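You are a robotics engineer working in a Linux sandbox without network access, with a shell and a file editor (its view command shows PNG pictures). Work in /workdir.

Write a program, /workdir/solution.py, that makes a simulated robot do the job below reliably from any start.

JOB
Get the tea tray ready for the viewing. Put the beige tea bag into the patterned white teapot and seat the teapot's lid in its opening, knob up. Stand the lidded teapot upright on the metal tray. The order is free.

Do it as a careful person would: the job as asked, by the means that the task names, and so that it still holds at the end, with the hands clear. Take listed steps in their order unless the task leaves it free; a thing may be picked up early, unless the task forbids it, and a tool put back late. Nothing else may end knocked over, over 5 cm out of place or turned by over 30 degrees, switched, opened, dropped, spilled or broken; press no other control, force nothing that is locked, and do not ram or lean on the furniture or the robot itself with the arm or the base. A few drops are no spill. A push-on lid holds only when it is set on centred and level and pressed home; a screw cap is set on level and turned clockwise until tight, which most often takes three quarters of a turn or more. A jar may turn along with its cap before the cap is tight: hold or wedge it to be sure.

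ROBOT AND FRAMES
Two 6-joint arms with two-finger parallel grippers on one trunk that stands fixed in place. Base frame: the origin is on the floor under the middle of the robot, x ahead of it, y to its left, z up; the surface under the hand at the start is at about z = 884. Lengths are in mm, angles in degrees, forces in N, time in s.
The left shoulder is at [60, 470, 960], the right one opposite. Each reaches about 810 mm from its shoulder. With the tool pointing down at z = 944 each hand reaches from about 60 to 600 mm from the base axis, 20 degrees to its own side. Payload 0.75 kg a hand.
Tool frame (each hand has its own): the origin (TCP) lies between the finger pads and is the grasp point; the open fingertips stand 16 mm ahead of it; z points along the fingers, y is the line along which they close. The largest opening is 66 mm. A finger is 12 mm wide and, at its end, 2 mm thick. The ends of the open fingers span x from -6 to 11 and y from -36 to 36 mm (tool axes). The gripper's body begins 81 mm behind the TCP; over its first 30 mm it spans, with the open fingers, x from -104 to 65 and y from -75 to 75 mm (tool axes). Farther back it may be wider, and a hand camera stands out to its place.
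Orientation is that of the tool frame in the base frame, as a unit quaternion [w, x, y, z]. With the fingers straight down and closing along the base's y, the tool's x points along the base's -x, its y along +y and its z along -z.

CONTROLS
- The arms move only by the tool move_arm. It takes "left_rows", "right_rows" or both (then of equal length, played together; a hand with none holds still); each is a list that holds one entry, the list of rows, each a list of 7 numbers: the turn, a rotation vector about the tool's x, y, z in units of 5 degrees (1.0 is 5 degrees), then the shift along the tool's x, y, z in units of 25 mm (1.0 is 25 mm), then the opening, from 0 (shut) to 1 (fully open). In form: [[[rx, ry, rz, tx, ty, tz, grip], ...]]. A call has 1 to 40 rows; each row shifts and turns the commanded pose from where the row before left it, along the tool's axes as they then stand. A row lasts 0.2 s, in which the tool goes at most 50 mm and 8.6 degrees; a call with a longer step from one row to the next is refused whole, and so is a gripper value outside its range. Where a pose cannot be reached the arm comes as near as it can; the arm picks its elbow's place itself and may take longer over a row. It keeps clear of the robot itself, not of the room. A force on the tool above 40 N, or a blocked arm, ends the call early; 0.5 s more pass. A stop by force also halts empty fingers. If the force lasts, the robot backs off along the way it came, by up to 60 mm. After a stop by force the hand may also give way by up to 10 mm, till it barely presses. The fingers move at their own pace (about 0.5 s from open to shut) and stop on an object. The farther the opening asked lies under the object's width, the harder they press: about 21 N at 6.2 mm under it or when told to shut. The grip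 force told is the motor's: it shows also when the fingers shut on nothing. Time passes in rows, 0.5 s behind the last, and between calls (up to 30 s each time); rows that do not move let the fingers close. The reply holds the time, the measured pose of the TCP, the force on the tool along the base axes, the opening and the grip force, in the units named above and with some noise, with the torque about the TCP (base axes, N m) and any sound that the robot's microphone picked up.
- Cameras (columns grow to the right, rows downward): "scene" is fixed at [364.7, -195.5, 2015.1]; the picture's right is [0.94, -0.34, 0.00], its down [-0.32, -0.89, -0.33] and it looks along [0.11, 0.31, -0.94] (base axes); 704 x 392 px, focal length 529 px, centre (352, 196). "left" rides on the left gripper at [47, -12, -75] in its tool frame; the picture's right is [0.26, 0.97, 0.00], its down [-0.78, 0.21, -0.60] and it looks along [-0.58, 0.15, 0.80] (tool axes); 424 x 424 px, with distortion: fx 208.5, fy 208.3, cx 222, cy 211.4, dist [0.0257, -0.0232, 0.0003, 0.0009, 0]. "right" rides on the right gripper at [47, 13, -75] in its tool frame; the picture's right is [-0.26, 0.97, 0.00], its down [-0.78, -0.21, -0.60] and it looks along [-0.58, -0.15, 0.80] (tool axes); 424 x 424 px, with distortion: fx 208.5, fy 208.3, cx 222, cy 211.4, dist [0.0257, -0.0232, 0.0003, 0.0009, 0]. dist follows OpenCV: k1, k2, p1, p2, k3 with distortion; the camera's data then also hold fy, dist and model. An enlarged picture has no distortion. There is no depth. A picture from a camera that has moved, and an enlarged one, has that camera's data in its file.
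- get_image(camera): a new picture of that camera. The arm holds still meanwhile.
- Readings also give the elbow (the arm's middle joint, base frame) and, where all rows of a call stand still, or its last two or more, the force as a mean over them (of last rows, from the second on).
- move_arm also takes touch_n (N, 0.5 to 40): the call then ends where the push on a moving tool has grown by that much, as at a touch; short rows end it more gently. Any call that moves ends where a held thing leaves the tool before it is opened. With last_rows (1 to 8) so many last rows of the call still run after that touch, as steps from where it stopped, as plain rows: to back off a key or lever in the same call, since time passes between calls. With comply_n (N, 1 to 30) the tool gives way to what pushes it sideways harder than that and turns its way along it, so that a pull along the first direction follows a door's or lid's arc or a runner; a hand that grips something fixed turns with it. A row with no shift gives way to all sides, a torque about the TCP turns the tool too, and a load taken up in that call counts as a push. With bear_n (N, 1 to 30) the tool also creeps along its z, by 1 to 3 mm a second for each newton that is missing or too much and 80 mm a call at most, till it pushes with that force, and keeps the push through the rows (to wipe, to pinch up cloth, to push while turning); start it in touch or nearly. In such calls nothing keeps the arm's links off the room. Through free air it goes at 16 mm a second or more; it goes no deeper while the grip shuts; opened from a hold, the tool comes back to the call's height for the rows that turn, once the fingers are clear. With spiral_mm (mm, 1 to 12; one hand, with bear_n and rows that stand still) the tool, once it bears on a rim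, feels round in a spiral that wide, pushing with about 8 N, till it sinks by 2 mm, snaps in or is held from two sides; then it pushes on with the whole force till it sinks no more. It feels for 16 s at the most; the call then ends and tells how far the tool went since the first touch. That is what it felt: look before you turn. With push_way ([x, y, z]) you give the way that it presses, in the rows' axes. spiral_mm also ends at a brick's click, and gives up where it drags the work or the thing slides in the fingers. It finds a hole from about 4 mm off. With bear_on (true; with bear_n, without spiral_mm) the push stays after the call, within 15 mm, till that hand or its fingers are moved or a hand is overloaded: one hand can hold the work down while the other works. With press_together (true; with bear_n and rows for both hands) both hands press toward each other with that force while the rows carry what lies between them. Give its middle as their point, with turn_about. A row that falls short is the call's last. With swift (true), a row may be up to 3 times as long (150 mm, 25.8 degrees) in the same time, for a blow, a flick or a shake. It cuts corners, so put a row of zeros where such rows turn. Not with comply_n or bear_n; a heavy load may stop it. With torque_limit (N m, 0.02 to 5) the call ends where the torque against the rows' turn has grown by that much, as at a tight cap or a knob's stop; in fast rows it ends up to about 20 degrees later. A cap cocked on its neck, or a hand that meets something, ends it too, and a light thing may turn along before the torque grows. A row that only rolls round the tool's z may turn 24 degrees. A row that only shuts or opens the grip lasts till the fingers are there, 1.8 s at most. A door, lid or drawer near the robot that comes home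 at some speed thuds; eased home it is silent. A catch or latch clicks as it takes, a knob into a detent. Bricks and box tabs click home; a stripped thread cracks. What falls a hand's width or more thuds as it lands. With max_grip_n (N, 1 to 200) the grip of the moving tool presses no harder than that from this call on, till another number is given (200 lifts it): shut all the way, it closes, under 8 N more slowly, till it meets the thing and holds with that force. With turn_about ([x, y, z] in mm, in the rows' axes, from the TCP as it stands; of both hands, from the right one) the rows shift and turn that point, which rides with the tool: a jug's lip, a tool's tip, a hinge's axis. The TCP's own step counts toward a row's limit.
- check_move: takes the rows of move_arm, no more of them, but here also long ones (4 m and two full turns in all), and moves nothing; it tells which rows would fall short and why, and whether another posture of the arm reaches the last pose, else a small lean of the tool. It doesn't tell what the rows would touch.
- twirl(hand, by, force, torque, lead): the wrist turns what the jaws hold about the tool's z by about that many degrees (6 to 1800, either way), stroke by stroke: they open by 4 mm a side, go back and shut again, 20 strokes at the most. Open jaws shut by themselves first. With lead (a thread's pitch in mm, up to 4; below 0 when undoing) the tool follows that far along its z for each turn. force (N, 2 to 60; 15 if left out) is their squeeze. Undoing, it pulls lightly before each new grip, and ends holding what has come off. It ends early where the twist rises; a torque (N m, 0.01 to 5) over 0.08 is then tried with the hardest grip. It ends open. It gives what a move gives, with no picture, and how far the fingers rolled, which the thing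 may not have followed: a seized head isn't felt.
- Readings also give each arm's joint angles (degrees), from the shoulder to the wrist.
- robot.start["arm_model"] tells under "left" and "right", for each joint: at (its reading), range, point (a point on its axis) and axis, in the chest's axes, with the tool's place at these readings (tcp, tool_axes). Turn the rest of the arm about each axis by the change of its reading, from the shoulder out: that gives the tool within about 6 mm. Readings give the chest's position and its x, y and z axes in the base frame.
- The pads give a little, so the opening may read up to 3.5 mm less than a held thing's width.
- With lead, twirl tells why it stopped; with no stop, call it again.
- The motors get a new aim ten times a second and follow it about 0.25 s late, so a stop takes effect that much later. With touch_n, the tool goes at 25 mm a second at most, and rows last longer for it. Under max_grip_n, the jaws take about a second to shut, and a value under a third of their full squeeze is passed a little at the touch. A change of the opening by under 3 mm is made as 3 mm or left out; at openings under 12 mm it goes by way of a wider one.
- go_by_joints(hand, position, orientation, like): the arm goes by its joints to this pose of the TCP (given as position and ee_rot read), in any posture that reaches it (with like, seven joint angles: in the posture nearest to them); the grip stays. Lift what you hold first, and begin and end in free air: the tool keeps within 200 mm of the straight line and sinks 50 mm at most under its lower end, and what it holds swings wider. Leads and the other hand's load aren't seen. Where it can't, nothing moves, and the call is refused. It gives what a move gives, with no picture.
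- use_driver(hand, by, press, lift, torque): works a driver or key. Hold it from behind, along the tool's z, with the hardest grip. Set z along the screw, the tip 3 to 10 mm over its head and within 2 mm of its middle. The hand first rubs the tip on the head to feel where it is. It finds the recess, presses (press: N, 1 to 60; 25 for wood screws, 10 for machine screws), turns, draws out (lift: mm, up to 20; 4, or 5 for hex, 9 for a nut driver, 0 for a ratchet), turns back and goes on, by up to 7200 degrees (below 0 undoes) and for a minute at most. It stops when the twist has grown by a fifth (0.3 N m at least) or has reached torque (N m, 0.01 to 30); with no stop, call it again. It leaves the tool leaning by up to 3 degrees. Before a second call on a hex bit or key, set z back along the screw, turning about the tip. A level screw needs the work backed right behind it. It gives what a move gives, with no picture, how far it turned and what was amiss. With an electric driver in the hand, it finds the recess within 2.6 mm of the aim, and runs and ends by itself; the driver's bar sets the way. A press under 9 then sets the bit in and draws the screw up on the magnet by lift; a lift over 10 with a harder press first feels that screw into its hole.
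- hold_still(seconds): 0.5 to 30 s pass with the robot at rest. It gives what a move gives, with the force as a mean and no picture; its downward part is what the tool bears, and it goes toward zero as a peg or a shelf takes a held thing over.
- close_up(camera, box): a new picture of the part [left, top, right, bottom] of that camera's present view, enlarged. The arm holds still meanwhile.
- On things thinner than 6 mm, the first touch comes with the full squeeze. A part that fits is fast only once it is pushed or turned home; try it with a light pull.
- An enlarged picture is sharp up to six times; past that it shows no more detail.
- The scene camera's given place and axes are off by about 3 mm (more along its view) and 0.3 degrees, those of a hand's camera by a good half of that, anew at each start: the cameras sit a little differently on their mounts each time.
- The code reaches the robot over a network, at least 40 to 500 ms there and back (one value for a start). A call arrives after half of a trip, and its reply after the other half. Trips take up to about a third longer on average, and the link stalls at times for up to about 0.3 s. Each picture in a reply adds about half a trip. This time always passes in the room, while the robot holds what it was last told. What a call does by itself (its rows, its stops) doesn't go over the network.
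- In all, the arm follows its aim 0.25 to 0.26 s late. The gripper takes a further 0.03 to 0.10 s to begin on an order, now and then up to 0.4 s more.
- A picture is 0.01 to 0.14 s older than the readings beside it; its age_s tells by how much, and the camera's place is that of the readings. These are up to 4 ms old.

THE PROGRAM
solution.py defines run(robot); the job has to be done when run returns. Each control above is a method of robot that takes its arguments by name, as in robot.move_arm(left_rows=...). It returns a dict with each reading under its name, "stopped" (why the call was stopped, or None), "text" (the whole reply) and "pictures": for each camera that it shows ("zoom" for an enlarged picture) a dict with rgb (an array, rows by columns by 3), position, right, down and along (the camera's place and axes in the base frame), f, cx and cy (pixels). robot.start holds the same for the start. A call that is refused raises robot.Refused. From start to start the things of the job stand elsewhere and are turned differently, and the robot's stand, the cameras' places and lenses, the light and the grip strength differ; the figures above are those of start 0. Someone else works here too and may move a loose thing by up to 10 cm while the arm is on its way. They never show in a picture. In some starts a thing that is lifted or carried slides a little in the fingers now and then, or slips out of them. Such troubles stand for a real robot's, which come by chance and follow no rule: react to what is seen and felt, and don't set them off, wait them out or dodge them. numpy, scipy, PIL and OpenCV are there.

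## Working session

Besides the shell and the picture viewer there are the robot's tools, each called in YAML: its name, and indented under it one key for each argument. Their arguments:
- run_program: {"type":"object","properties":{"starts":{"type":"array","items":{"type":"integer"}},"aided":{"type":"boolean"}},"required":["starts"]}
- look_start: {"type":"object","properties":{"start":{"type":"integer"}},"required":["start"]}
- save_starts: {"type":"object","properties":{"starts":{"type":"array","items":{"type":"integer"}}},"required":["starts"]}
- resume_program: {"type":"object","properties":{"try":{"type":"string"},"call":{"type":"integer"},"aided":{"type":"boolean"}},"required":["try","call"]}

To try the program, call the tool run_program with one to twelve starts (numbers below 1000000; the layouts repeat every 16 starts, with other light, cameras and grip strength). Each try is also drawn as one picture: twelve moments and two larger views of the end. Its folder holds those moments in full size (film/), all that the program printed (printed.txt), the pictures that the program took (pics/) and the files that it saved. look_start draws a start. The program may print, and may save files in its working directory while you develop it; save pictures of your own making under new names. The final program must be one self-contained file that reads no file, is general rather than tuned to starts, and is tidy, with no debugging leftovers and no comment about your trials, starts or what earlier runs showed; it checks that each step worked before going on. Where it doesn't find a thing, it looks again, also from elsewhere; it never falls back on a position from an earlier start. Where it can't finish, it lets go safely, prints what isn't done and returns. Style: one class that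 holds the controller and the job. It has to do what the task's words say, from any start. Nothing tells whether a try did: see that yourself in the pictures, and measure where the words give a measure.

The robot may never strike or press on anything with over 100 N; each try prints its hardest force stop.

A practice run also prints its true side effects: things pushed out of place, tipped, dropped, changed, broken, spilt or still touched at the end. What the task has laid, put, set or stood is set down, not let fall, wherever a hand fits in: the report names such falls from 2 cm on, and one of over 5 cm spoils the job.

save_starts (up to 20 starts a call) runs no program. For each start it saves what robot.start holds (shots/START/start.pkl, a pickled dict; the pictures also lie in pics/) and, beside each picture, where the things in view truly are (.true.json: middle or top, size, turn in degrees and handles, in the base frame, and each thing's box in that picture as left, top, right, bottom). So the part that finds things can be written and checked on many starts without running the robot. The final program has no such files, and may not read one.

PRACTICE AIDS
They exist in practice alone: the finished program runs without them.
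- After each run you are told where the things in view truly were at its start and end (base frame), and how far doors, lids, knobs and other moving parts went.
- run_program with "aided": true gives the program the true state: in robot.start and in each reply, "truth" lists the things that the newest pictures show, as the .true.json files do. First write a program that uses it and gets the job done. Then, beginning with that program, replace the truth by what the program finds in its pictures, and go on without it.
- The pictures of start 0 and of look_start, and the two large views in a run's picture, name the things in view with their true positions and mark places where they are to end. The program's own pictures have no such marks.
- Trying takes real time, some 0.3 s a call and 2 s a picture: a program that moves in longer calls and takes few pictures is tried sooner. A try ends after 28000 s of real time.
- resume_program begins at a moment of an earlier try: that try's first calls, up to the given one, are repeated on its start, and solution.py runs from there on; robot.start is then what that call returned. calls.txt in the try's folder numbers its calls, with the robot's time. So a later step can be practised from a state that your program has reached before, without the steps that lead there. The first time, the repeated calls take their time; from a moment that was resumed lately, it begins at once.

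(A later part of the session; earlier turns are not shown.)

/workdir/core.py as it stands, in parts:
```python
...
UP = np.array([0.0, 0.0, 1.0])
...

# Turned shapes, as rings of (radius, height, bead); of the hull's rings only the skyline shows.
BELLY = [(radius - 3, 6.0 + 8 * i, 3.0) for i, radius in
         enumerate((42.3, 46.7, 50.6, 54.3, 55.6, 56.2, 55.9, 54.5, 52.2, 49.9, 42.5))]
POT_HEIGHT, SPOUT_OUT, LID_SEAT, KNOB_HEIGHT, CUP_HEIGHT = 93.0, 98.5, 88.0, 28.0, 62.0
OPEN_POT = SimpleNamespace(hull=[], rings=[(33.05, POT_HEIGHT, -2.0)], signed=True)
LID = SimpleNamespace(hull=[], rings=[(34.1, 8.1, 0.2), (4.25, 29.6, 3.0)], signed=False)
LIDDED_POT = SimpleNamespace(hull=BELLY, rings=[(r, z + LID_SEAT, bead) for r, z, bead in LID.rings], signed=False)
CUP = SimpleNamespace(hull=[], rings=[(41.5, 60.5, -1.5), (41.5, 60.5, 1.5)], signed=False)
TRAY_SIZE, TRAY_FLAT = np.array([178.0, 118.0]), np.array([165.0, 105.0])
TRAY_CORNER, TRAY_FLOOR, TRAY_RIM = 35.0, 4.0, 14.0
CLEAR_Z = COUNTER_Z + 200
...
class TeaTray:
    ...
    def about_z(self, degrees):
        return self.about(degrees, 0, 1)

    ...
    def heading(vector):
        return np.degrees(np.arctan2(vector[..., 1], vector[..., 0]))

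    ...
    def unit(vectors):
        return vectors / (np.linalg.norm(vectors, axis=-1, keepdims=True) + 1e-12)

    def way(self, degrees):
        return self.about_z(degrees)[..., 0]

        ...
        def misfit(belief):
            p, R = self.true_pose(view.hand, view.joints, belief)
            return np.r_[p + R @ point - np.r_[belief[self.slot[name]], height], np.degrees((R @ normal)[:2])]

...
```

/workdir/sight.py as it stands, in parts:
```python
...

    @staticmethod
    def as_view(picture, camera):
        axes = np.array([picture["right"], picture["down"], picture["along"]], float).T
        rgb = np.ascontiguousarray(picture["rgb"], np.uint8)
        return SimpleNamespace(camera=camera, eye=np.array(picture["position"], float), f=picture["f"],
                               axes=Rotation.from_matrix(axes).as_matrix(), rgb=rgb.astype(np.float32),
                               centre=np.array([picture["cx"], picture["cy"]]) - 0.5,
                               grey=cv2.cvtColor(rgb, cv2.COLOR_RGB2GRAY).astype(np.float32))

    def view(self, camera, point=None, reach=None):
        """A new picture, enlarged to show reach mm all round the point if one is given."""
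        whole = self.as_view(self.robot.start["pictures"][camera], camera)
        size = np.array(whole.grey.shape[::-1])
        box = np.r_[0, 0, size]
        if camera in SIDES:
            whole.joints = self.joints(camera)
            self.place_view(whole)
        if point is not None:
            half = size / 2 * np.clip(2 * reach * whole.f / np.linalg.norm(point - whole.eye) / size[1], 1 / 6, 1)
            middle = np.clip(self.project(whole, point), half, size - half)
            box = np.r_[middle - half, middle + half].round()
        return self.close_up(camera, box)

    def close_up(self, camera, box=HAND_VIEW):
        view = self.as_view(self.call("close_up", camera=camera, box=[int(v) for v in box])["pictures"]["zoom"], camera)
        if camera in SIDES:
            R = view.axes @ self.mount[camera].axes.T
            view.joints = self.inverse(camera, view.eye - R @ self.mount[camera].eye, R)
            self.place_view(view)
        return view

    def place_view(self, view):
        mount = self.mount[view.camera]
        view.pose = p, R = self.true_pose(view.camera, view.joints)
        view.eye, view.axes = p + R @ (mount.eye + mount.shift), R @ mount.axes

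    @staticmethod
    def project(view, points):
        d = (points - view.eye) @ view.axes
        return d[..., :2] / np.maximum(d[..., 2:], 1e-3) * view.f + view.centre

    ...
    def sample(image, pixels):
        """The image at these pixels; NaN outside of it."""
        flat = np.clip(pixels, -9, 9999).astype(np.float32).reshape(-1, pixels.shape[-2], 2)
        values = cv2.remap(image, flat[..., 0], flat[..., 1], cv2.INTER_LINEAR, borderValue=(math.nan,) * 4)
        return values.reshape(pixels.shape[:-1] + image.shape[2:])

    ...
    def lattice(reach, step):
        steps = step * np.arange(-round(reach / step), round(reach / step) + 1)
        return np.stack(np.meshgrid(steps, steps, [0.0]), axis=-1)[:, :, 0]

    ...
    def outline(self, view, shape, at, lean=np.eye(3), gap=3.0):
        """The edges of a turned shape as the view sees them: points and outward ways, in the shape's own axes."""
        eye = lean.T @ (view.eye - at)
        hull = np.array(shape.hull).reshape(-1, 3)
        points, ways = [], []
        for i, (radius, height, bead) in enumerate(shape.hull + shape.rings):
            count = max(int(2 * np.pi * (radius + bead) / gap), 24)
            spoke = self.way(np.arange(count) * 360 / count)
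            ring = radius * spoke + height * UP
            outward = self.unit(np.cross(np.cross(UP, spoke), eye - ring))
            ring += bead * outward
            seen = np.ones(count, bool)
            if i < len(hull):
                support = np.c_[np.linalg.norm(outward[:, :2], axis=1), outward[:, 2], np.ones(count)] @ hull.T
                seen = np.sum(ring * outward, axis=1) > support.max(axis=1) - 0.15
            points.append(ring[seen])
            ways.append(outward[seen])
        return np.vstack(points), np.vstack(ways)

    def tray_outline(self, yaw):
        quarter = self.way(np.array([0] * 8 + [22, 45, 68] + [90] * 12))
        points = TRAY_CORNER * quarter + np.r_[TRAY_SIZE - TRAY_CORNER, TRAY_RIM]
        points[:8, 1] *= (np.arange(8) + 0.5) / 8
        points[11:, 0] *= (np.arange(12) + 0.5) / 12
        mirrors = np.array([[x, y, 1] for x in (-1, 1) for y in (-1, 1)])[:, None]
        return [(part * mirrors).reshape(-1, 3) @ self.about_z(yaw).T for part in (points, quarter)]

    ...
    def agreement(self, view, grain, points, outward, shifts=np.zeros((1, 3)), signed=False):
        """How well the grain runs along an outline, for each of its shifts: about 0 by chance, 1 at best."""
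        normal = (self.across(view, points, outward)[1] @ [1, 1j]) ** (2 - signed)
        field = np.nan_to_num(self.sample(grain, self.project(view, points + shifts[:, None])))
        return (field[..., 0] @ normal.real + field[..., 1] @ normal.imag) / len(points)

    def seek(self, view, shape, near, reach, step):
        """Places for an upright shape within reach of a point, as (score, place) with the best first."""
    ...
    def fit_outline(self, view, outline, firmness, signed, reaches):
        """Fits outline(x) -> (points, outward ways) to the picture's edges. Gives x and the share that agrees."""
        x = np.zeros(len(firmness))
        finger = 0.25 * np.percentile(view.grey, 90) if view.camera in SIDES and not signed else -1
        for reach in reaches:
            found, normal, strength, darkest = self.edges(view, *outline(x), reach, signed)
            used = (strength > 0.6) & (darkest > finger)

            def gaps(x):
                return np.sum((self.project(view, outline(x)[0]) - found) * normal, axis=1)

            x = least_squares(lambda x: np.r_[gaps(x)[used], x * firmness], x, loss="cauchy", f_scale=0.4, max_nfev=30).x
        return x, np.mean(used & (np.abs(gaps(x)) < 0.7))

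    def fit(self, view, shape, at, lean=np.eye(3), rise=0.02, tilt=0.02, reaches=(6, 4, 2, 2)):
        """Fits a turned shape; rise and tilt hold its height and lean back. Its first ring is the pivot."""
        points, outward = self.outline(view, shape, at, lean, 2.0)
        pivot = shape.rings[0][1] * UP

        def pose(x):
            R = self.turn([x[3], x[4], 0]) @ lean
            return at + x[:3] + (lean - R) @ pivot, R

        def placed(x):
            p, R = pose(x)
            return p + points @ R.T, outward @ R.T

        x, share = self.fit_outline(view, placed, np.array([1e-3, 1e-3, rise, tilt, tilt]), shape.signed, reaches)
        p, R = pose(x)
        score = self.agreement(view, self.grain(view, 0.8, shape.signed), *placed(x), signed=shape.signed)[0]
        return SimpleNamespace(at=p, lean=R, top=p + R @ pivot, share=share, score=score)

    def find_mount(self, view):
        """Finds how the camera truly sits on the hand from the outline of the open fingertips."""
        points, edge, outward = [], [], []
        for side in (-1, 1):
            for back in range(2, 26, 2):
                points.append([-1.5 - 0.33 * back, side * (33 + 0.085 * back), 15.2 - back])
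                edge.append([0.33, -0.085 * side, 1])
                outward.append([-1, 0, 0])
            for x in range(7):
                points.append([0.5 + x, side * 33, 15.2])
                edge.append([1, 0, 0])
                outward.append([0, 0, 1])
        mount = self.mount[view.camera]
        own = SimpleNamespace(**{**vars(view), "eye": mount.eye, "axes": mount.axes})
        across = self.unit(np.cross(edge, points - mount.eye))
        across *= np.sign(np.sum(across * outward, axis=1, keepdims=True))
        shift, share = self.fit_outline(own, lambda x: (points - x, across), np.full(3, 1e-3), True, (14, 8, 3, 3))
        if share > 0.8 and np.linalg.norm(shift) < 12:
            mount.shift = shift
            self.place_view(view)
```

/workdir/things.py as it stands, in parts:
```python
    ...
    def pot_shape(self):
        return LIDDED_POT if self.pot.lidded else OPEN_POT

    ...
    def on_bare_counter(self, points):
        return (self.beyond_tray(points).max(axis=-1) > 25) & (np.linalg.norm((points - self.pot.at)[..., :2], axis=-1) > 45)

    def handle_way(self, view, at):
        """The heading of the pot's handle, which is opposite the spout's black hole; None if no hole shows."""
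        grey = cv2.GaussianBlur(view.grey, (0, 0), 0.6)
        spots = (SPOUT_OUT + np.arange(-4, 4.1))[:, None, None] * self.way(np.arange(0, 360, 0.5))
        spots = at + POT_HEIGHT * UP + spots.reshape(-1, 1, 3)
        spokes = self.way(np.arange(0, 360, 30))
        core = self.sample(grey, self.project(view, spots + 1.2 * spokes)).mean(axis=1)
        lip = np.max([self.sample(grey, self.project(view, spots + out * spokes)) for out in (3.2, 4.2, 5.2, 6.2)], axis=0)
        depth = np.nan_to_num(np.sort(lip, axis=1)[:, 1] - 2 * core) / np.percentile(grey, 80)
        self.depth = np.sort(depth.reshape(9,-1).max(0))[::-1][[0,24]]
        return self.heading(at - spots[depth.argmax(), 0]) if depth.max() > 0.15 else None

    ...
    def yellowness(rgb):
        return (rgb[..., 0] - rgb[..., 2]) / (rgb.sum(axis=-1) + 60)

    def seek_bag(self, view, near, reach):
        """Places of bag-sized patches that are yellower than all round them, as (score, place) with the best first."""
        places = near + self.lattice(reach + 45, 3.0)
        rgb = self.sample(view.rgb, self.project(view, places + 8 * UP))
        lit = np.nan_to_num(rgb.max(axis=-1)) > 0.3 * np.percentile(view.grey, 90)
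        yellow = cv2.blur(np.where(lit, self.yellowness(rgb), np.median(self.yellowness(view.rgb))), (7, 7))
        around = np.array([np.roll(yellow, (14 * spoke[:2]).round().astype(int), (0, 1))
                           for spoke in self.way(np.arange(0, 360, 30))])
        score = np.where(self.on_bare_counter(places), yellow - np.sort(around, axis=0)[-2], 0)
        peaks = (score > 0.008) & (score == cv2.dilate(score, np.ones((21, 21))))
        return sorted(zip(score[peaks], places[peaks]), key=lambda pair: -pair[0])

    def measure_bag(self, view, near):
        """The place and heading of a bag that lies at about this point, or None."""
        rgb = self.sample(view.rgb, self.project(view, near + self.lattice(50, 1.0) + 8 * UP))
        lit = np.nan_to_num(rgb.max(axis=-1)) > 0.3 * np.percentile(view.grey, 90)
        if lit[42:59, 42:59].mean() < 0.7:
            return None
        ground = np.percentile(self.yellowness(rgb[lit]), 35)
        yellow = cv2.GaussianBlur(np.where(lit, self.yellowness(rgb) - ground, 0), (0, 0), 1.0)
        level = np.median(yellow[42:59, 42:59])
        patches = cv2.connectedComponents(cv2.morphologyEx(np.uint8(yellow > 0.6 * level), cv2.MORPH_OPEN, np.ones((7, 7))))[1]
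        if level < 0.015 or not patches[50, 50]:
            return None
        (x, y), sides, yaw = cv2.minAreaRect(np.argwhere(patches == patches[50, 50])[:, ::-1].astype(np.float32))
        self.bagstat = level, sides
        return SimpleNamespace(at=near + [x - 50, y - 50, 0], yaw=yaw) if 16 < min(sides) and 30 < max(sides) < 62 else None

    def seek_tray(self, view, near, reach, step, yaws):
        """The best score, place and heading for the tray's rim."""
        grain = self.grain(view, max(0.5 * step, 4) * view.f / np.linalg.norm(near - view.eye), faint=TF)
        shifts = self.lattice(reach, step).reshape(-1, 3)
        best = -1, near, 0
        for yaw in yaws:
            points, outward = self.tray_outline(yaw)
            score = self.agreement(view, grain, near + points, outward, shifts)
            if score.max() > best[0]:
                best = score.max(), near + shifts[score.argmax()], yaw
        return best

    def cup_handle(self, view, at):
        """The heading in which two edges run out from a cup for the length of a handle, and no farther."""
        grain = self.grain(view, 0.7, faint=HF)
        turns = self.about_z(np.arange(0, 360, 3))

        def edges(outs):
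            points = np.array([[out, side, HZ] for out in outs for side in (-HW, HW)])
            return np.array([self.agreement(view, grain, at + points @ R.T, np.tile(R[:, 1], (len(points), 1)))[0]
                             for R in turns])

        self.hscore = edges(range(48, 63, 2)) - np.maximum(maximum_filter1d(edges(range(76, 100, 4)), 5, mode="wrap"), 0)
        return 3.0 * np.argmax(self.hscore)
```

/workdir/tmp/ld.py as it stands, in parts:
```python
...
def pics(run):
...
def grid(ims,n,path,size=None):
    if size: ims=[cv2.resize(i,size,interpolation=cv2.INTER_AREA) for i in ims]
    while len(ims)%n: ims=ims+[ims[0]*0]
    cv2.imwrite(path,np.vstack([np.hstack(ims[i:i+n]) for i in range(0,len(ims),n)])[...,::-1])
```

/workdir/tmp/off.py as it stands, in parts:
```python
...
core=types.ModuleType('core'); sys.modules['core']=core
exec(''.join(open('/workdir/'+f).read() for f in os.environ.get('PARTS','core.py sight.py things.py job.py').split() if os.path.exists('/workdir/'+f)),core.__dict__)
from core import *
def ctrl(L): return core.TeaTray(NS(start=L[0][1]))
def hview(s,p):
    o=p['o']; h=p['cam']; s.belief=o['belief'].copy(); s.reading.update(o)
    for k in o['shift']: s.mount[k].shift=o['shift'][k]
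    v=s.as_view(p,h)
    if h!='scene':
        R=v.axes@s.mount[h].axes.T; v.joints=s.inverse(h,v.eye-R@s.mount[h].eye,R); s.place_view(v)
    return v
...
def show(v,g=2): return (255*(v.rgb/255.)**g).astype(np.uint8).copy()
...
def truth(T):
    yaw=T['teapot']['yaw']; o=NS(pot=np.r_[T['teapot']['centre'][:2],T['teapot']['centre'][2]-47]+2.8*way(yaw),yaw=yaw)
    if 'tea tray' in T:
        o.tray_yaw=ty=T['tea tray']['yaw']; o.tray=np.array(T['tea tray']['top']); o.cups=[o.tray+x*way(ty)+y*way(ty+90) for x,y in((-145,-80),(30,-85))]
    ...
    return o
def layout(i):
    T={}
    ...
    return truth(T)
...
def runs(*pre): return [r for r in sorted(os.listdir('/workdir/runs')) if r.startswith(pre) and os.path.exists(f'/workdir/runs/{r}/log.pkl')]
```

View /workdir/tmp/a.png

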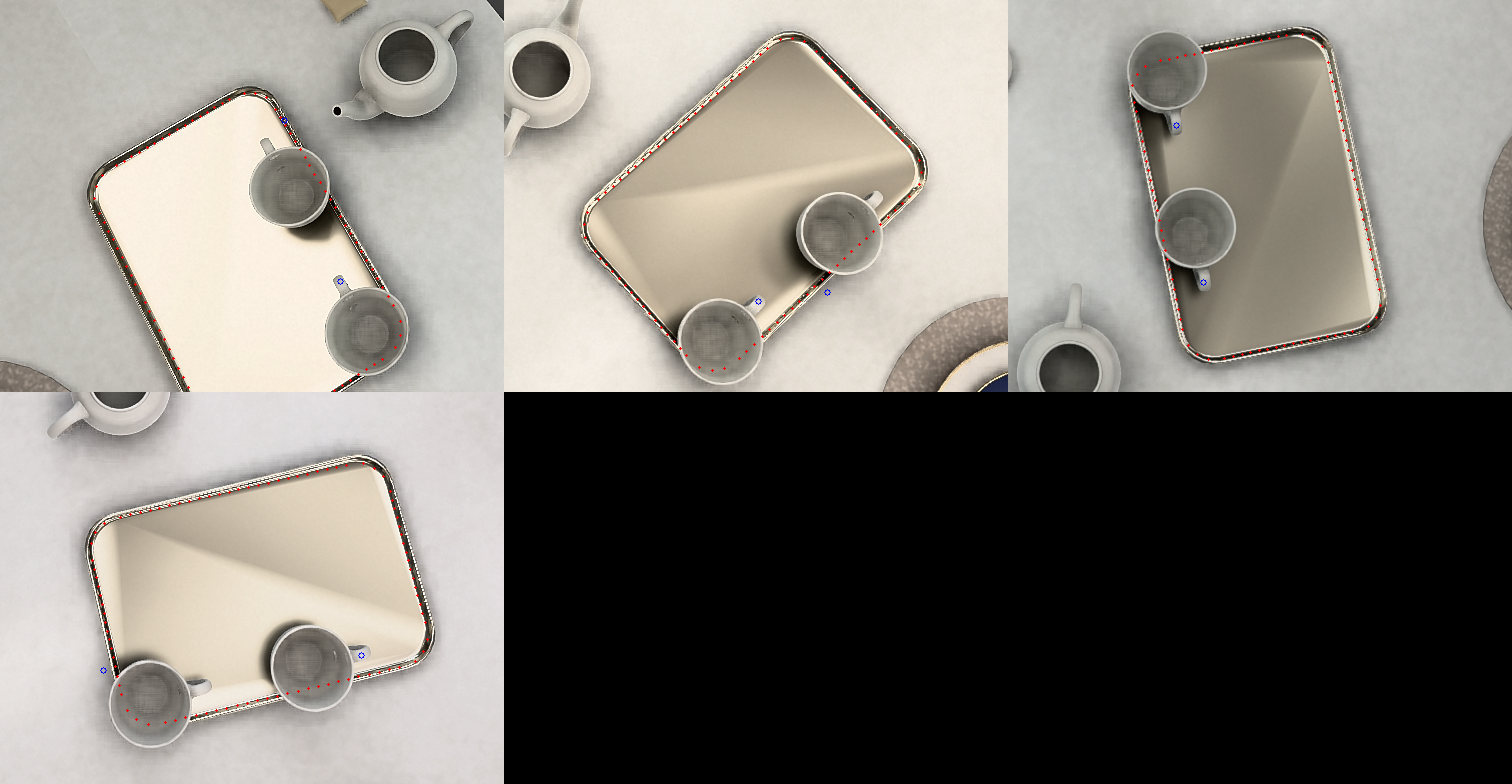

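```bash
cd /workdir && python3 - <<'E'
s=open('things.py').read()
s=s.replace("faint=TF","faint=8.0")
a=s.index("    def cup_handle")
s=s[:a]+'''    def cup_handles(self, view, at):
        """Where a cup's handle may be: two edges run out from the cup there for a handle's length, and no farther."""
        grain = self.grain(view, 0.7, faint=1.0)
        turns = self.about_z(np.arange(0, 360, 3))

        def edges(outs):
            points = np.array([[out, side, 48] for out in outs for side in (-6, 6)])
            return np.array([self.agreement(view, grain, at + points @ R.T, np.tile(R[:, 1], (len(points), 1)))[0]
                             for R in turns])

        score = edges(range(48, 63, 2)) - np.maximum(maximum_filter1d(edges(range(76, 100, 4)), 5, mode="wrap"), 0)
        likely = (score > 0.7 * score.max()) & (score == maximum_filter1d(score, 9, mode="wrap"))
        return at + 58 * turns[likely, :, 0]
'''
open('things.py','w').write(s)
s=open('core.py').read()
s=s.replace("np.array([178.0, 118.0])","np.array([174.0, 114.0])").replace("35.0, 4.0, 14.0","35.0, 4.0, 16.0")
open('core.py','w').write(s)
s=open('sight.py').read()
s=s.replace("np.r_[TRAY_SIZE - TRAY_CORNER, TRAY_RIM]","np.r_[TRAY_SIZE - TRAY_CORNER, 0.6 * TRAY_RIM]")
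open('sight.py','w').write(s)
E
cd tmp && cat > q6.py <<'E'
from off import *
w=lambda a:(a+180)%360-180
for r in runs('010','011'):
    L,P=pics(r); s=ctrl(L)
    for p in P:
        kind={'see pot lidded':1,'handle far':1,'handle near':1,'end pot':1,'see lid':0}.get(p['tag'])
        if kind is None: continue
        v=hview(s,p); T=truth(p['o']['T']); sh,c=(LIDDED_POT,T.pot) if kind else (LID,T.lid); t=time.time()
        F=s.seek(v,sh,c+[9,-7,0],110,3); F2=s.seek(v,sh,F[0][1],7,1); sc=p['cam']=='scene'
        f=s.fit(v,sh,F2[0][1],rise=3 if sc else .1,tilt=3 if sc else .2); y=s.handle_way(v,f.at) if kind else None
        print(r[9:],p['tag'][-6:],p['cam'][0],'%.2f/%.2f %.2f fit %.2f %.2f'%(F[0][0],F[1][0],F2[0][0],f.score,f.share),(f.at-c).round(),np.degrees(f.lean[:2,2]).round(),y and round(w(y-T.yaw)),s.depth[0].round(2) if kind else '')
print(time.time()-t)
E
PARTS="core.py sight.py things.py" python3 q6.py | sed 's/\. / /g; s/\.\]/]/g'
```

```text
4 ee lid l 0.58/0.22 0.75 fit 0.73 0.84 [-0  2 -0] [-2 -1] None 
4 ee lid l 0.46/0.25 0.68 fit 0.75 0.85 [-0  1 -0] [-2 -1] None 
4 lidded l 0.46/0.37 0.59 fit 0.63 0.77 [-1  0  0] [-0  2] None 0.0
4 lidded l 0.45/0.35 0.59 fit 0.63 0.73 [-1 -0  0] [-0  2] None 0.01
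4 le far l 0.37/0.28 0.40 fit 0.44 0.51 [ 6 -2  5] [-3  1] None 0.01
4 le far s 0.39/0.15 0.48 fit 0.55 0.70 [ 3  5 -9] [-0  2] 0 0.67
4 e near l 0.35/0.31 0.34 fit 0.36 0.37 [-7  6  1] [-1 -3] None 0.02
4 e near s 0.38/0.16 0.48 fit 0.48 0.57 [ 2  4 -0] [-1  0] -1 0.67
4 lidded l 0.31/0.18 0.37 fit 0.43 0.39 [-2  1 -1] [-1 -1] None 0.0
11 ee lid l 0.64/0.10 0.69 fit 0.79 0.82 [ 4  1 -3] [-1  2] None 
11 ee lid l 0.53/0.08 0.61 fit 0.70 0.81 [ 4  6 -2] [-2 -1] None 
11 lidded l 0.46/0.18 0.49 fit 0.61 0.63 [ 0 -3 -1] [-0  3] -2 0.81
11 lidded l 0.44/0.19 0.49 fit 0.62 0.67 [ 1 -3  0] [-0  3] 0 0.81
11 le far l 0.43/0.21 0.53 fit 0.58 0.60 [ 1  2 -2] [ 1 -3] None 0.02
11 e near l 0.39/0.17 0.45 fit 0.59 0.57 [-1  5 -4] [ 2 -3] None -0.0
11 e near s 0.23/0.17 0.31 fit 0.35 0.49 [ 8 -4  1] [-3  8] 0 0.36
11 lidded l 0.41/0.17 0.57 fit 0.62 0.73 [ 2 -2 -0] [-1  2] 0 0.65
11 lidded l 0.43/0.17 0.52 fit 0.63 0.71 [ 2 -3 -0] [-1  2] 0 0.49
11 le far l 0.26/0.18 0.29 fit 0.32 0.46 [-2 -5 -5] [-1 -3] None 0.05
11 e near l 0.23/0.21 0.25 fit 0.23 0.28 [-12 -61  -1] [-0 -1] None 0.0
11 e near s 0.51/0.16 0.58 fit 0.58 0.71 [ 6 -0 11] [-0  1] 0 0.84
11 lidded l 0.42/0.23 0.54 fit 0.53 0.55 [1 5 1] [-0 -0] None 0.0
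11 nd pot s 0.48/0.21 0.66 fit 0.71 0.67 [ 6  2 -5] [ 0 -1] 0 0.57
13 ee lid l 0.52/0.08 0.76 fit 0.79 0.79 [-2  1  0] [-2 -1] None 
13 ee lid l 0.41/0.17 0.44 fit 0.42 0.37 [-2 -4 -7] [-1  3] None 
13 lidded l 0.48/0.16 0.65 fit 0.64 0.69 [1 0 0] [-0  1] None 0.01
13 lidded l 0.47/0.15 0.64 fit 0.63 0.72 [1 1 0] [-1  0] None 0.0
13 le far l 0.40/0.30 0.46 fit 0.42 0.53 [8 2 0] [-2  0] None -0.06
13 e near l 0.39/0.28 0.45 fit 0.43 0.52 [8 1 2] [-3  0] None 0.01
13 e near s 0.34/0.14 0.45 fit 0.43 0.70 [ -5   8 -13] [0 0] 0 0.71
13 lidded l 0.37/0.15 0.64 fit 0.66 0.68 [0 1 0] [-1 -1] 0 0.71
13 lidded l 0.38/0.19 0.64 fit 0.65 0.75 [-0  1 -0] [-1 -0] 1 0.74
13 le far l 0.29/0.18 0.34 fit 0.30 0.48 [-4 -5  0] [1 1] None -0.03
13 e near l 0.39/0.30 0.46 fit 0.40 0.50 [-4 -6  0] [0 1] None -0.02
13 e near s 0.36/0.11 0.53 fit 0.49 0.63 [-4  2 -0] [-0  1] 0 0.74
13 lidded l 0.36/0.19 0.48 fit 0.50 0.42 [ 2 -1 -0] [-2 -1] -154 0.17
13 nd pot s 0.33/0.20 0.49 fit 0.61 0.59 [ -1  11 -13] [-1 -2] -1 0.71
19 ee lid l 0.50/0.14 0.70 fit 0.72 0.80 [ 2 -0 -1] [-1  1] None 
19 ee lid l 0.46/0.16 0.62 fit 0.69 0.77 [ 2 -0 -1] [-1 -1] None 
19 lidded l 0.35/0.17 0.51 fit 0.55 0.57 [-1 -0  1] [1 1] None 0.09
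19 lidded r 0.27/0.24 0.31 fit 0.32 0.32 [40 46  2] [-2 -3] None -0.01
19 le far r 0.41/0.38 0.47 fit 0.28 0.35 [104  32  13] [-13  -1] None -0.0
19 e near r 0.35/0.34 0.39 fit 0.33 0.40 [ 4  3 -1] [1 1] None -0.01
19 e near s 0.64/0.23 0.72 fit 0.71 0.71 [  2 -11 -28] [ 1 -0] -1 0.73
25 ee lid l 0.68/0.13 0.83 fit 0.85 0.87 [ 0  5 -0] [-0 -1] None 
25 ee lid l 0.52/0.09 0.69 fit 0.75 0.77 [1 3 0] [ 0 -1] None 
25 lidded l 0.41/0.21 0.53 fit 0.56 0.64 [ 2 -0  0] [-1  1] None 0.03
25 lidded l 0.42/0.20 0.53 fit 0.57 0.68 [ 1 -0 -0] [-1  1] None 0.0
25 le far l 0.30/0.22 0.33 fit 0.40 0.42 [ 7 -5  8] [-4  1] None -0.01
25 e near l 0.45/0.25 0.47 fit 0.44 0.40 [-0 -8  3] [-2  0] None 0.03
25 e near s 0.41/0.12 0.48 fit 0.51 0.73 [ -4   3 -16] [-1  2] 1 0.59
25 lidded l 0.27/0.16 0.31 fit 0.40 0.41 [-1 -3 -4] [ 1 -2] None 0.0
25 nd pot s 0.32/0.17 0.40 fit 0.45 0.51 [-3  1  0] [ 1 -1] -1 0.71
7 ee lid l 0.44/0.09 0.58 fit 0.65 0.83 [ 8 -0  0] [-3  0] None 
7 ee lid l 0.34/0.09 0.46 fit 0.51 0.66 [ 6 -0 -0] [-3  1] None 
7 lidded l 0.23/0.14 0.27 fit 0.38 0.51 [-2 -4  1] [2 3] None 0.0
7 lidded l 0.27/0.16 0.36 fit 0.48 0.54 [-1 -5  1] [2 3] None 0.0
7 le far l 0.21/0.17 0.23 fit 0.13 0.32 [-5 15  8] [5 1] None 0.01
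7 e near l 0.47/0.36 0.55 fit 0.40 0.38 [6 4 0] [1 1] None 0.05
7 e near s 0.49/0.24 0.57 fit 0.57 0.66 [-4 -1  0] [2 1] 0 0.74
0.1118323802947998
```

```bash
cd /workdir && python3 - <<'E'
s=open('sight.py').read()
s=s.replace('''            x = least_squares(lambda x: np.r_[gaps(x)[used], x * firmness], x, loss="cauchy", f_scale=0.4, max_nfev=30).x
''','''            def misfit(x):
                gap = gaps(x)[used]
                return np.r_[0.4 * np.sign(gap) * np.sqrt(np.log1p((gap / 0.4) ** 2)), x * firmness]

            x = least_squares(misfit, x, max_nfev=20).x
''')
s=s.replace('''        hull = np.array(shape.hull).reshape(-1, 3)
        points, ways = [], []
        for i, (radius, height, bead) in enumerate(shape.hull + shape.rings):
''','''        rings = np.array(shape.smooth + shape.sharp)
        points, ways = [], []
        for i, (radius, height, bead) in enumerate(rings):
''')
s=s.replace('''            seen = np.ones(count, bool)
            if i < len(hull):
                support = np.c_[np.linalg.norm(outward[:, :2], axis=1), outward[:, 2], np.ones(count)] @ hull.T
                seen = np.sum(ring * outward, axis=1) > support.max(axis=1) - 0.15
''','''            support = np.c_[np.linalg.norm(outward[:, :2], axis=1), outward[:, 2], np.ones(count)] @ rings.T
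            hiding = (rings[:, 0] > 10) & ((rings[:, 1] > height) | (i < len(shape.smooth)))
            seen = ~np.any(support[:, hiding] > support[:, [i]] + 0.15, axis=1)
''')
s=s.replace("shape.rings[0][1] * UP","shape.sharp[0][1] * UP").replace("Its first ring is the pivot","It tilts about its first sharp ring")
s=s.replace('''    def find_mount(self''','''    def pinpoint(self, view, shape, near, reach):
        """The best fit of an upright shape within reach of a point."""
        found = self.seek(view, shape, near, reach, 3.0)
        at = self.seek(view, shape, found[0][1], 5, 1.0)[0][1] if found else near
        if view.camera == "scene":
            return self.fit(view, shape, at, rise=3.0, tilt=3.0)
        ray = self.unit(view.eye - at - shape.sharp[0][1] * UP)
        return max((self.fit(view, shape, at + nearer * ray) for nearer in (-6, 0, 6)), key=lambda fit: fit.share)

    def find_mount(self''')
s=s.replace("rise=0.02, tilt=0.02, reaches","rise=0.05, tilt=0.05, reaches")
open('sight.py','w').write(s)
s=open('core.py').read()
a=s.index("OPEN_POT ="); b=s.index("TRAY_SIZE")
s=s[:a]+'''OPEN_POT = SimpleNamespace(smooth=[], sharp=[(33.05, POT_HEIGHT, -2.0)], signed=True)
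LID = SimpleNamespace(smooth=[(24.0, 13.0, 1.0), (12.0, 17.5, 1.0)], sharp=[(34.1, 8.1, 0.2), (4.25, 29.6, 3.0)], signed=False)
LIDDED_POT = SimpleNamespace(smooth=BELLY + [(r, z + LID_SEAT, bead) for r, z, bead in LID.smooth],
                             sharp=[(r, z + LID_SEAT, bead) for r, z, bead in LID.sharp], signed=False)
CUP = SimpleNamespace(smooth=[], sharp=[(41.5, 60.5, -1.5), (41.5, 60.5, 1.5)], signed=False)
'''+s[b:]
s=s.replace("of the hull's rings only the skyline shows","smooth rings show only on the skyline")
open('core.py','w').write(s)
s=open('things.py').read()
a=s.index("    def handle_way"); b=s.index("    @staticmethod\n    def yellowness")
s=s[:a]+'''    @staticmethod
    def peaks(score, places, least, apart):
        """A map's peaks as (score, place), with the best first."""
        found = (score > least) & (score == cv2.dilate(score, np.ones((apart, apart))))
        return sorted(zip(score[found], places[found]), key=lambda pair: -pair[0])

    def around(self, image, radius):
        """Twelve copies of a map, shifted so that each shows one of the neighbours at that radius."""
        spokes = (radius * self.way(np.arange(0, 360, 30))[:, :2]).round().astype(int)
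        return np.array([np.roll(image, spoke, (0, 1)) for spoke in spokes])

    def spout_holes(self, view, near, reach):
        """The places under black dots with a bright lip, as the spout's mouth is."""
        places = near + self.lattice(reach + 7, 1.0)
        grey = self.sample(cv2.GaussianBlur(view.grey, (0, 0), 0.6), self.project(view, places + POT_HEIGHT * UP))
        lip = np.sort(np.max([self.around(grey, radius) for radius in (3.2, 4.6, 6)], axis=0), axis=0)[1]
        depth = np.nan_to_num(lip - 2 * cv2.blur(grey, (3, 3))) / np.percentile(view.grey, 80)
        return [at for _, at in self.peaks(depth[7:-7, 7:-7], places[7:-7, 7:-7], 0.25, 15)]

    def measure_pot(self, view, near, reach):
        """The pot within reach of a point, as a body at the right distance from a spout's mouth, or None."""
        shape, best = self.pot_shape(), SimpleNamespace(score=0)
        grain = self.grain(view, 1.5 * view.f / np.linalg.norm(near - view.eye), shape.signed)
        points, outward = self.outline(view, shape, near)
        for hole in self.spout_holes(view, near, reach + SPOUT_OUT)[:8]:
            places = hole + SPOUT_OUT * self.way(np.arange(360.0))
            score = self.agreement(view, grain, near + points, outward, places - near, shape.signed)
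            score *= np.linalg.norm(places - near, axis=1) < reach
            if score.max() > best.score:
                best = SimpleNamespace(score=score.max(), at=places[score.argmax()], hole=hole)
        if best.score < 0.12:
            return None
        fit = self.pinpoint(view, shape, best.at, 4)
        self.potstat = best.score, fit.score, fit.share
        if fit.score < (0.22 if self.pot.lidded else 0.8) or abs(np.linalg.norm((fit.at - best.hole)[:2]) - SPOUT_OUT) > 6:
            return None
        return SimpleNamespace(at=np.r_[fit.at[:2], near[2]], yaw=self.heading(fit.at - best.hole), score=fit.score)

'''+s[b:]
a=s.index("        around = np.array([np.roll(yellow"); b=s.index("    def measure_bag")
s=s[:a]+'''        score = yellow - np.sort(self.around(yellow, 14), axis=0)[-2]
        return self.peaks(np.where(self.on_bare_counter(places), score, 0), places, 0.008, 21)

'''+s[b:]
open('things.py','w').write(s)
E
cd tmp && cat > q6.py <<'E'
from off import *
w=lambda a:(a+180)%360-180
for r in runs('010','011'):
    L,P=pics(r); s=ctrl(L); o=''
    for p in P:
        kind={'see pot lidded':1,'handle far':1,'handle near':1,'end pot':1,'see lid':0}.get(p['tag'])
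        if kind is None: continue
        v=hview(s,p); T=truth(p['o']['T']); sh,c=(LIDDED_POT,T.pot) if kind else (LID,T.lid); t=time.time(); s.pot=NS(lidded=True)
        if p['cam']=='scene':
            m=s.measure_pot(v,c+[30,-20,0],110); o+=' | S %s %s %s'%(np.array(s.potstat),m and (m.at-c)[:2].round(),m and round(w(m.yaw-T.yaw)))
        else:
            f=s.pinpoint(v,sh,c+[9,-7,0],110 if 'handle' not in p['tag'] else 15)
            o+=' | %s %.2f %.2f %s'%(p['tag'][-3:],f.score,f.share,(f.at-c).round())
    print(r[9:],o)
print(time.time()-t)
for r in runs('004','012'):
    L,P=pics(r); s=ctrl(L); p=[p for p in P if p['tag']=='pot'][0]; p['o'].setdefault('belief',s.belief); p['o'].setdefault('shift',{})
    v=hview(s,p); T=layout(int(r.split('start')[1])); s.pot=NS(lidded=False); m=s.measure_pot(v,T.pot,60); print(np.array(s.potstat),round(w(m.yaw-T.yaw),1),end='; ')
E
PARTS="core.py sight.py things.py" python3 q6.py | sed 's/\. / /g; s/\.\]/]/g; s/0\././g; s/  */ /g'
```

```text
4 | lid .73 .84 [-0 2 -0] | lid .75 .85 [-0 1 -0] | ded .63 .77 [-1 0 0] | ded .65 .75 [-1 -0 0] | far .48 .53 [ 6 -3 6] | S [.42 .5 .58] [2 4] 0 | ear .36 .43 [ 2 -0 4] | S [.41 .48 .57] [2 4] 0 | ded .45 .47 [-2 1 -1]Traceback (most recent call last):
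  File "/workdir/tmp/q6.py", line 10, in <module>
    m=s.measure_pot(v,c+[30,-20,0],110); o+=' | S %s %s %s'%(np.array(s.potstat),m and (m.at-c)[:2].round(),m and round(w(m.yaw-T.yaw)))
                                                                      ^^^^^^^^^
AttributeError: 'TeaTray' object has no attribute 'potstat'
```

```bash
cd /workdir/tmp && sed -i 's/m=s.measure_pot(v,c+\[30/s.potstat=0; m=s.measure_pot(v,c+[30/' q6.py && PARTS="core.py sight.py things.py" python3 q6.py | sed 's/\. / /g; s/\.\]/]/g; s/0\././g; s/  */ /g'
cat > q7.py <<'E'
from off import *
L,P=pics('011_start11'); s=ctrl(L); ims=[]
for p in P:
    if p['cam']=='scene' and p['tag'] in('handle near','end pot'): ims.append(show(hview(s,p),1.5)[:,100:604])
grid(ims,3,'a.png')
E
PARTS="core.py sight.py things.py" python3 q7.py
```

```text
4 | lid .73 .84 [-0 2 -0] | lid .75 .85 [-0 1 -0] | ded .63 .77 [-1 0 0] | ded .65 .75 [-1 -0 0] | far .48 .53 [ 6 -3 6] | S [.42 .5 .58] [2 4] 0 | ear .36 .43 [ 2 -0 4] | S [.41 .48 .57] [2 4] 0 | ded .45 .47 [-2 1 -1]
11 | lid .79 .82 [ 4 1 -3] | lid .70 .82 [ 4 6 -2] | ded .62 .66 [ 0 -3 -1] | ded .62 .67 [ 1 -3 -0] | far .62 .67 [ 1 -2 -4] | ear .56 .60 [-1 5 -4] | S 0 None None | ded .62 .73 [ 2 -2 -0] | ded .63 .72 [ 2 -3 -0] | far .50 .61 [-3 0 -8] | ear .46 .46 [ -6 -16 -7] | S 0 None None | ded .52 .54 [1 5 0] | S 0 None None
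13 | lid .79 .79 [-2 1 0] | lid .47 .40 [-4 -3 -5] | ded .64 .70 [1 0 0] | ded .63 .72 [1 1 0] | far .43 .58 [8 1 1] | ear .47 .69 [8 1 2] | S 0 None None | ded .66 .69 [0 1 0] | ded .65 .76 [-0 1 -0] | far .35 .56 [-4 -5 -1] | ear .39 .60 [-4 -6 0] | S 0 None None | ded .50 .46 [ 1 -1 -0] | S 0 None None
19 | lid .72 .80 [ 2 -0 -1] | lid .69 .77 [ 2 -0 -1] | ded .55 .58 [-1 -0 1] | ded .42 .45 [ 4 -1 -1] | far .48 .60 [3 3 2] | ear .48 .58 [ 4 3 -0] | S [.57 .64 .5 ] [ 8 -4] 0
2 
25 | lid .85 .88 [ 0 5 -0] | lid .75 .77 [1 3 0] | ded .57 .66 [ 2 -0 0] | ded .58 .70 [ 1 -0 -0] | far .46 .56 [ 8 -5 5] | ear .32 .51 [11 -4 5] | S 0 None None | ded .42 .45 [-1 -3 -4] | S 0 None None
7 | lid .65 .83 [ 8 -0 0] | lid .51 .66 [ 6 -0 -0] | ded .39 .52 [-2 -4 1] | ded .50 .55 [-1 -5 1] | far .36 .51 [ 2 -7 -0] | ear .51 .55 [ 5 3 -0] | S [.5 .57 .62] [-2 -1] 0
.10934329032897949Traceback (most recent call last):
  File "/workdir/tmp/q6.py", line 18, in <module>
    v=hview(s,p); T=layout(int(r.split('start')[1])); s.pot=NS(lidded=False); m=s.measure_pot(v,T.pot,60); print(np.array(s.potstat),round(w(m.yaw-T.yaw),1),end='; ')
                                                                                                                          ^^^^^^^^^
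AttributeError: 'TeaTray' object has no attribute 'potstat'
```

View /workdir/tmp/a.png

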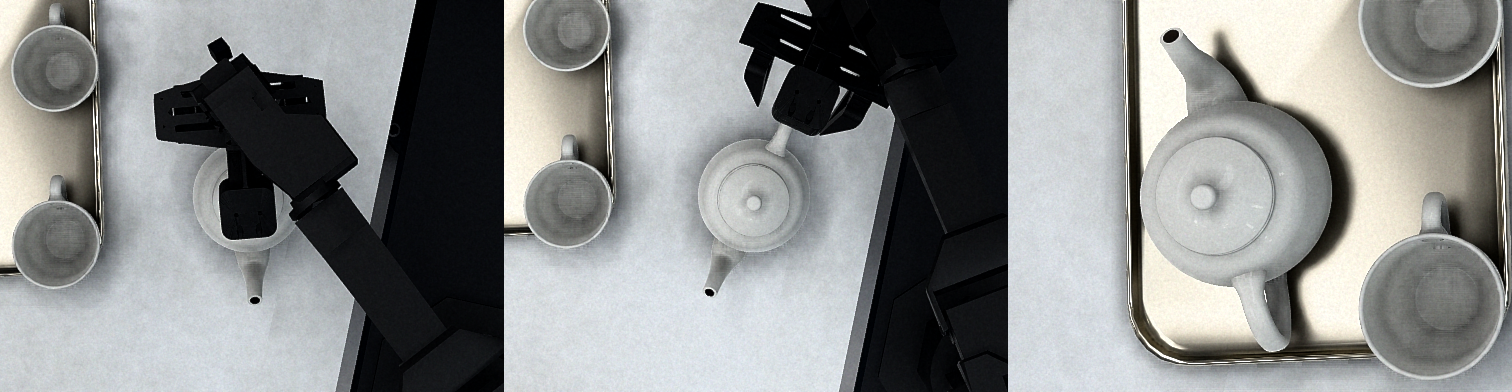

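```bash
cd /workdir && python3 - <<'E'
s=open('things.py').read()
s=s.replace('''        grey = self.sample(cv2.GaussianBlur(view.grey, (0, 0), 0.6), self.project(view, places + POT_HEIGHT * UP))
''','''        pixels = self.project(view, places + POT_HEIGHT * UP)
        grey = np.nan_to_num(self.sample(cv2.GaussianBlur(view.grey, (0, 0), 0.6), pixels))
''').replace("depth = np.nan_to_num(lip - 2 * cv2.blur(grey, (3, 3))) / np","depth = (lip - 2 * cv2.blur(grey, (3, 3))) / np")
open('things.py','w').write(s)
E
cd tmp && PARTS="core.py sight.py things.py" python3 q6.py | sed 's/\. / /g; s/\.\]/]/g; s/0\././g; s/  */ /g' | grep -o "S [^|]*\|^\[.*"
cat > q8.py <<'E'
from off import *
# station views
for r in runs('012'):
    L,P=pics(r); s=ctrl(L); o=''
    for p in P:
        if p['tag']!='station': continue
        v=hview(s,p); T=truth(p['o']['T']); s.pot=NS(at=T.pot,lidded=False); s.tray=NS(at=T.tray,yaw=T.tray_yaw)
        mid=np.r_[v.pose[0][:2],885]
        def rank(F,c):
            px=s.project(v,c); d=np.linalg.norm((c-mid)[:2])
            if d>260: return '.'
            k=[i for i,(sc,a) in enumerate(F) if np.linalg.norm((a-c)[:2])<45]; oth=[sc for i,(sc,a) in enumerate(F) if i not in k]+[0]
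            return '%d(%.2f/%.2f)'%(k[0],F[k[0]][0],oth[0]) if k else 'X(%d,%d)'%tuple(px)
        o+=' | L'+rank([x for x in s.seek(v,LID,mid,260,3) if s.on_bare_counter(x[1])],T.lid)+' P'+rank(s.seek(v,OPEN_POT,mid,260,4),T.pot)+' B'+rank(s.seek_bag(v,mid,260),T.bag)
    print(r[9:],o)
E
PARTS="core.py sight.py things.py" python3 q8.py | sed 's/0\././g; s/ [LPB]\.//g'
cat > q9.py <<'E'
from off import *
for r in runs('010','011'):
    L,P=pics(r); s=ctrl(L); o=''
    for p in P:
        if p['cam']=='scene': continue
        v=hview(s,p); T=truth(p['o']['T']); t=p['tag']; wd=p['o'][p['cam']+'_grip_width']
        if t=='see bag':
            s.pot=NS(at=T.pot); s.tray=NS(at=T.tray,yaw=T.tray_yaw); F=s.seek_bag(v,T.bag,110); b=s.measure_bag(v,F[0][1]); o+=' | bag %.2f %s %s %.2f %s'%(F[0][0],b and (b.at-T.bag)[:2].round(),b and round(b.yaw%90),s.bagstat[0],np.round(s.bagstat[1]))
        y=cv2.GaussianBlur(s.yellowness(v.rgb),(0,0),1); yy,xx=np.mgrid[:424,:424]
        def disc(c,rad):
            u=s.project(v,c); return np.hypot(xx-u[0],yy-u[1])<rad*v.f/np.linalg.norm(c-v.eye)
        if t in('bag held','bag over','lid held','pot shut'):
            m=disc(v.pose[0]+v.pose[1]@[6,0,12],16); lit=v.grey>25; g=np.median(y[disc(v.pose[0],60)&(v.grey>60)])
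            o+=' | %s %s'%(t[:5],np.percentile(y[m]-g,[90,97]))
        if t in('bag in','see pot') and wd>60:
            f=s.pinpoint(v,OPEN_POT,T.pot,30); m=disc(f.top,24); o+=' | %s %s'%(t[:3],np.percentile(y[m],[30,96]))
    print(r[9:],o)
E
PARTS="core.py sight.py things.py" python3 q9.py | sed 's/\. / /g; s/\.\]/]/g; s/0\././g; s/  */ /g'
```

```text
S [.42 .5 .58] [2 4] 0 
S [.41 .48 .57] [2 4] 0 
S [.23 .29 .48] [6 3] 0 
S [.49 .57 .52] [6 2] 0 
S [.47 .7 .59] [5 1] 0
S [.34 .42 .64] [-4 4] 0 
S [.39 .49 .61] [-4 2] 0 
S [.36 .51 .55] [-4 2] 0
S [.57 .64 .5 ] [ 8 -4] 0
S [.4 .46 .46] [-3 -1] -1 
S [.32 .44 .41] [-3 0] -1
S [.5 .57 .62] [-2 -1] 0
[.55 .97 .91] .2; [.64 .96 1 ] -.4; [.65 .98 1 ] -.1; [.68 .98 1 ] -.0; [.67 .97 1 ] -.1; [.52 .98 1 ] .8; [.68 .99 1 ] .0; [.56 .98 1 ] .6; [.5 .98 1 ] .3; [.55 .98 1 ] .3; [.58 .98 1 ] -.3; [.67 .99 1 ] -.9; [.54 .99 1 ] .3; [.71 .99 1 ] .1; [.64 .98 1 ] .2; [.61 .98 .97] -.6; [.37 .98 1 ] .5; [.51 .98 1 ] -.3; [.63 .99 1 ] .2; 
1  | L0(.34/.15) | L0(.55/.17) | P0(.94/.75) | B0(.06/.01)
16  | L0(.23/.18) | L0(.51/.45) P5(.45/.59) | P0(.62/.59) |
18  | L0(.51/.15) | L0(.41/.36) | | B0(.06/.01)
20  | L0(.60/.19) | L0(.54/.26) P2(.56/.81) | L0(.46/.36) P4(.41/.62) |
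22  | L0(.59/.17) | L0(.45/.18) P9(.32/.54) | P0(.93/.53) | B0(.06/.00)
23  | L0(.57/.19) | L0(.53/.21) | L0(.49/.38) | B0(.06/.00)
28  | L0(.71/.16) | L0(.60/.23) PX(125,162) | L14(.12/.31) P0(.94/.64) | B0(.06/.01)
30  | L0(.60/.22) | L0(.44/.18) PX(134,165) | P0(.90/.69) |
31  | L0(.52/.16) | L0(.50/.22) P5(.47/.84) | L0(.44/.32) P0(.91/.63) |
33  | L0(.32/.12) | L0(.42/.18) | P0(.93/.60) | B0(.06/.01)
35  | | L0(.62/.18) | L0(.52/.32) | B0(.06/.01)
5  | L0(.51/.15) | L0(.43/.20) | L0(.53/.34) P0(.97/.52) | B1(.06/.13)
4 | see [.02 .04] | see [.02 .04] | see [.02 .04] | see [.02 .03] | see [.03 .06] | bag .07 [-1 1] 0 .07 [36 42] | bag .07 [-2 -0] 0 .07 [42 36] | bag h [.14 .2 ] | bag o [.14 .2 ] | bag [.02 .24] | lid h [.01 .02] | pot s [.02 .03]
11 | see [.02 .02] | see [.01 .02] | see [.02 .04] | bag .07 [-0 -1] 86 .07 [38 43] | bag .07 [-1 -0] 86 .07 [39 44] | bag h [.14 .21] | bag o [.16 .21] | bag [.02 .29] | lid h [.01 .01] | pot s [.01 .01] | pot s [.01 .01]
13 | see [.06 .1 ] | see [.07 .1 ] | see [.07 .12] | bag .07 [1 2] 0 .07 [37 42] | bag .07 [0 3] 0 .08 [41 36] | bag h [.19 .24] | bag o [.17 .22] | bag [.08 .32] | lid h [.05 .08] | pot s [.06 .09] | pot s [.04 .05]
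19 | see [.05 .07] | see [.04 .07] | see [.05 .07] | bag .06 [ 1 -2] 0 .07 [42 36] | bag .06 [-0 -3] 0 .07 [42 36] | bag h [.2 .25] | bag o [.2 .25] | bag [.08 .3 ] | see [.03 .07] | see [.03 .05] | see [.03 .25] | lid h [.01 .01] | pot s [0 0]
2 | see [.08 .13] | see [.09 .12] | see [.04 .1 ] | see [.05 .1 ] | see [.04 .11]
25 | see [.05 .06] | see [.04 .06] | see [.05 .08] | bag .06 [-6 1] 88 .06 [37 43] | bag .06 [-7 1] 87 .07 [37 42] | bag h [.15 .24] | bag o [.16 .21] | bag [.05 .2 ] | lid h [.04 .06] | pot s [.04 .04]
7 | see [.08 .15] | see [.08 .12] | see [.07 .15] | bag .07 [-3 0] 88 .08 [38 43] | bag .07 [-4 0] 88 .07 [37 42] | bag h [.19 .22] | bag o [.23 .27] | bag [.14 .31] | see [.07 .11] | see [.07 .12] | see [.07 .11] | lid h [.04 .06] | pot s [.03 .03]
```

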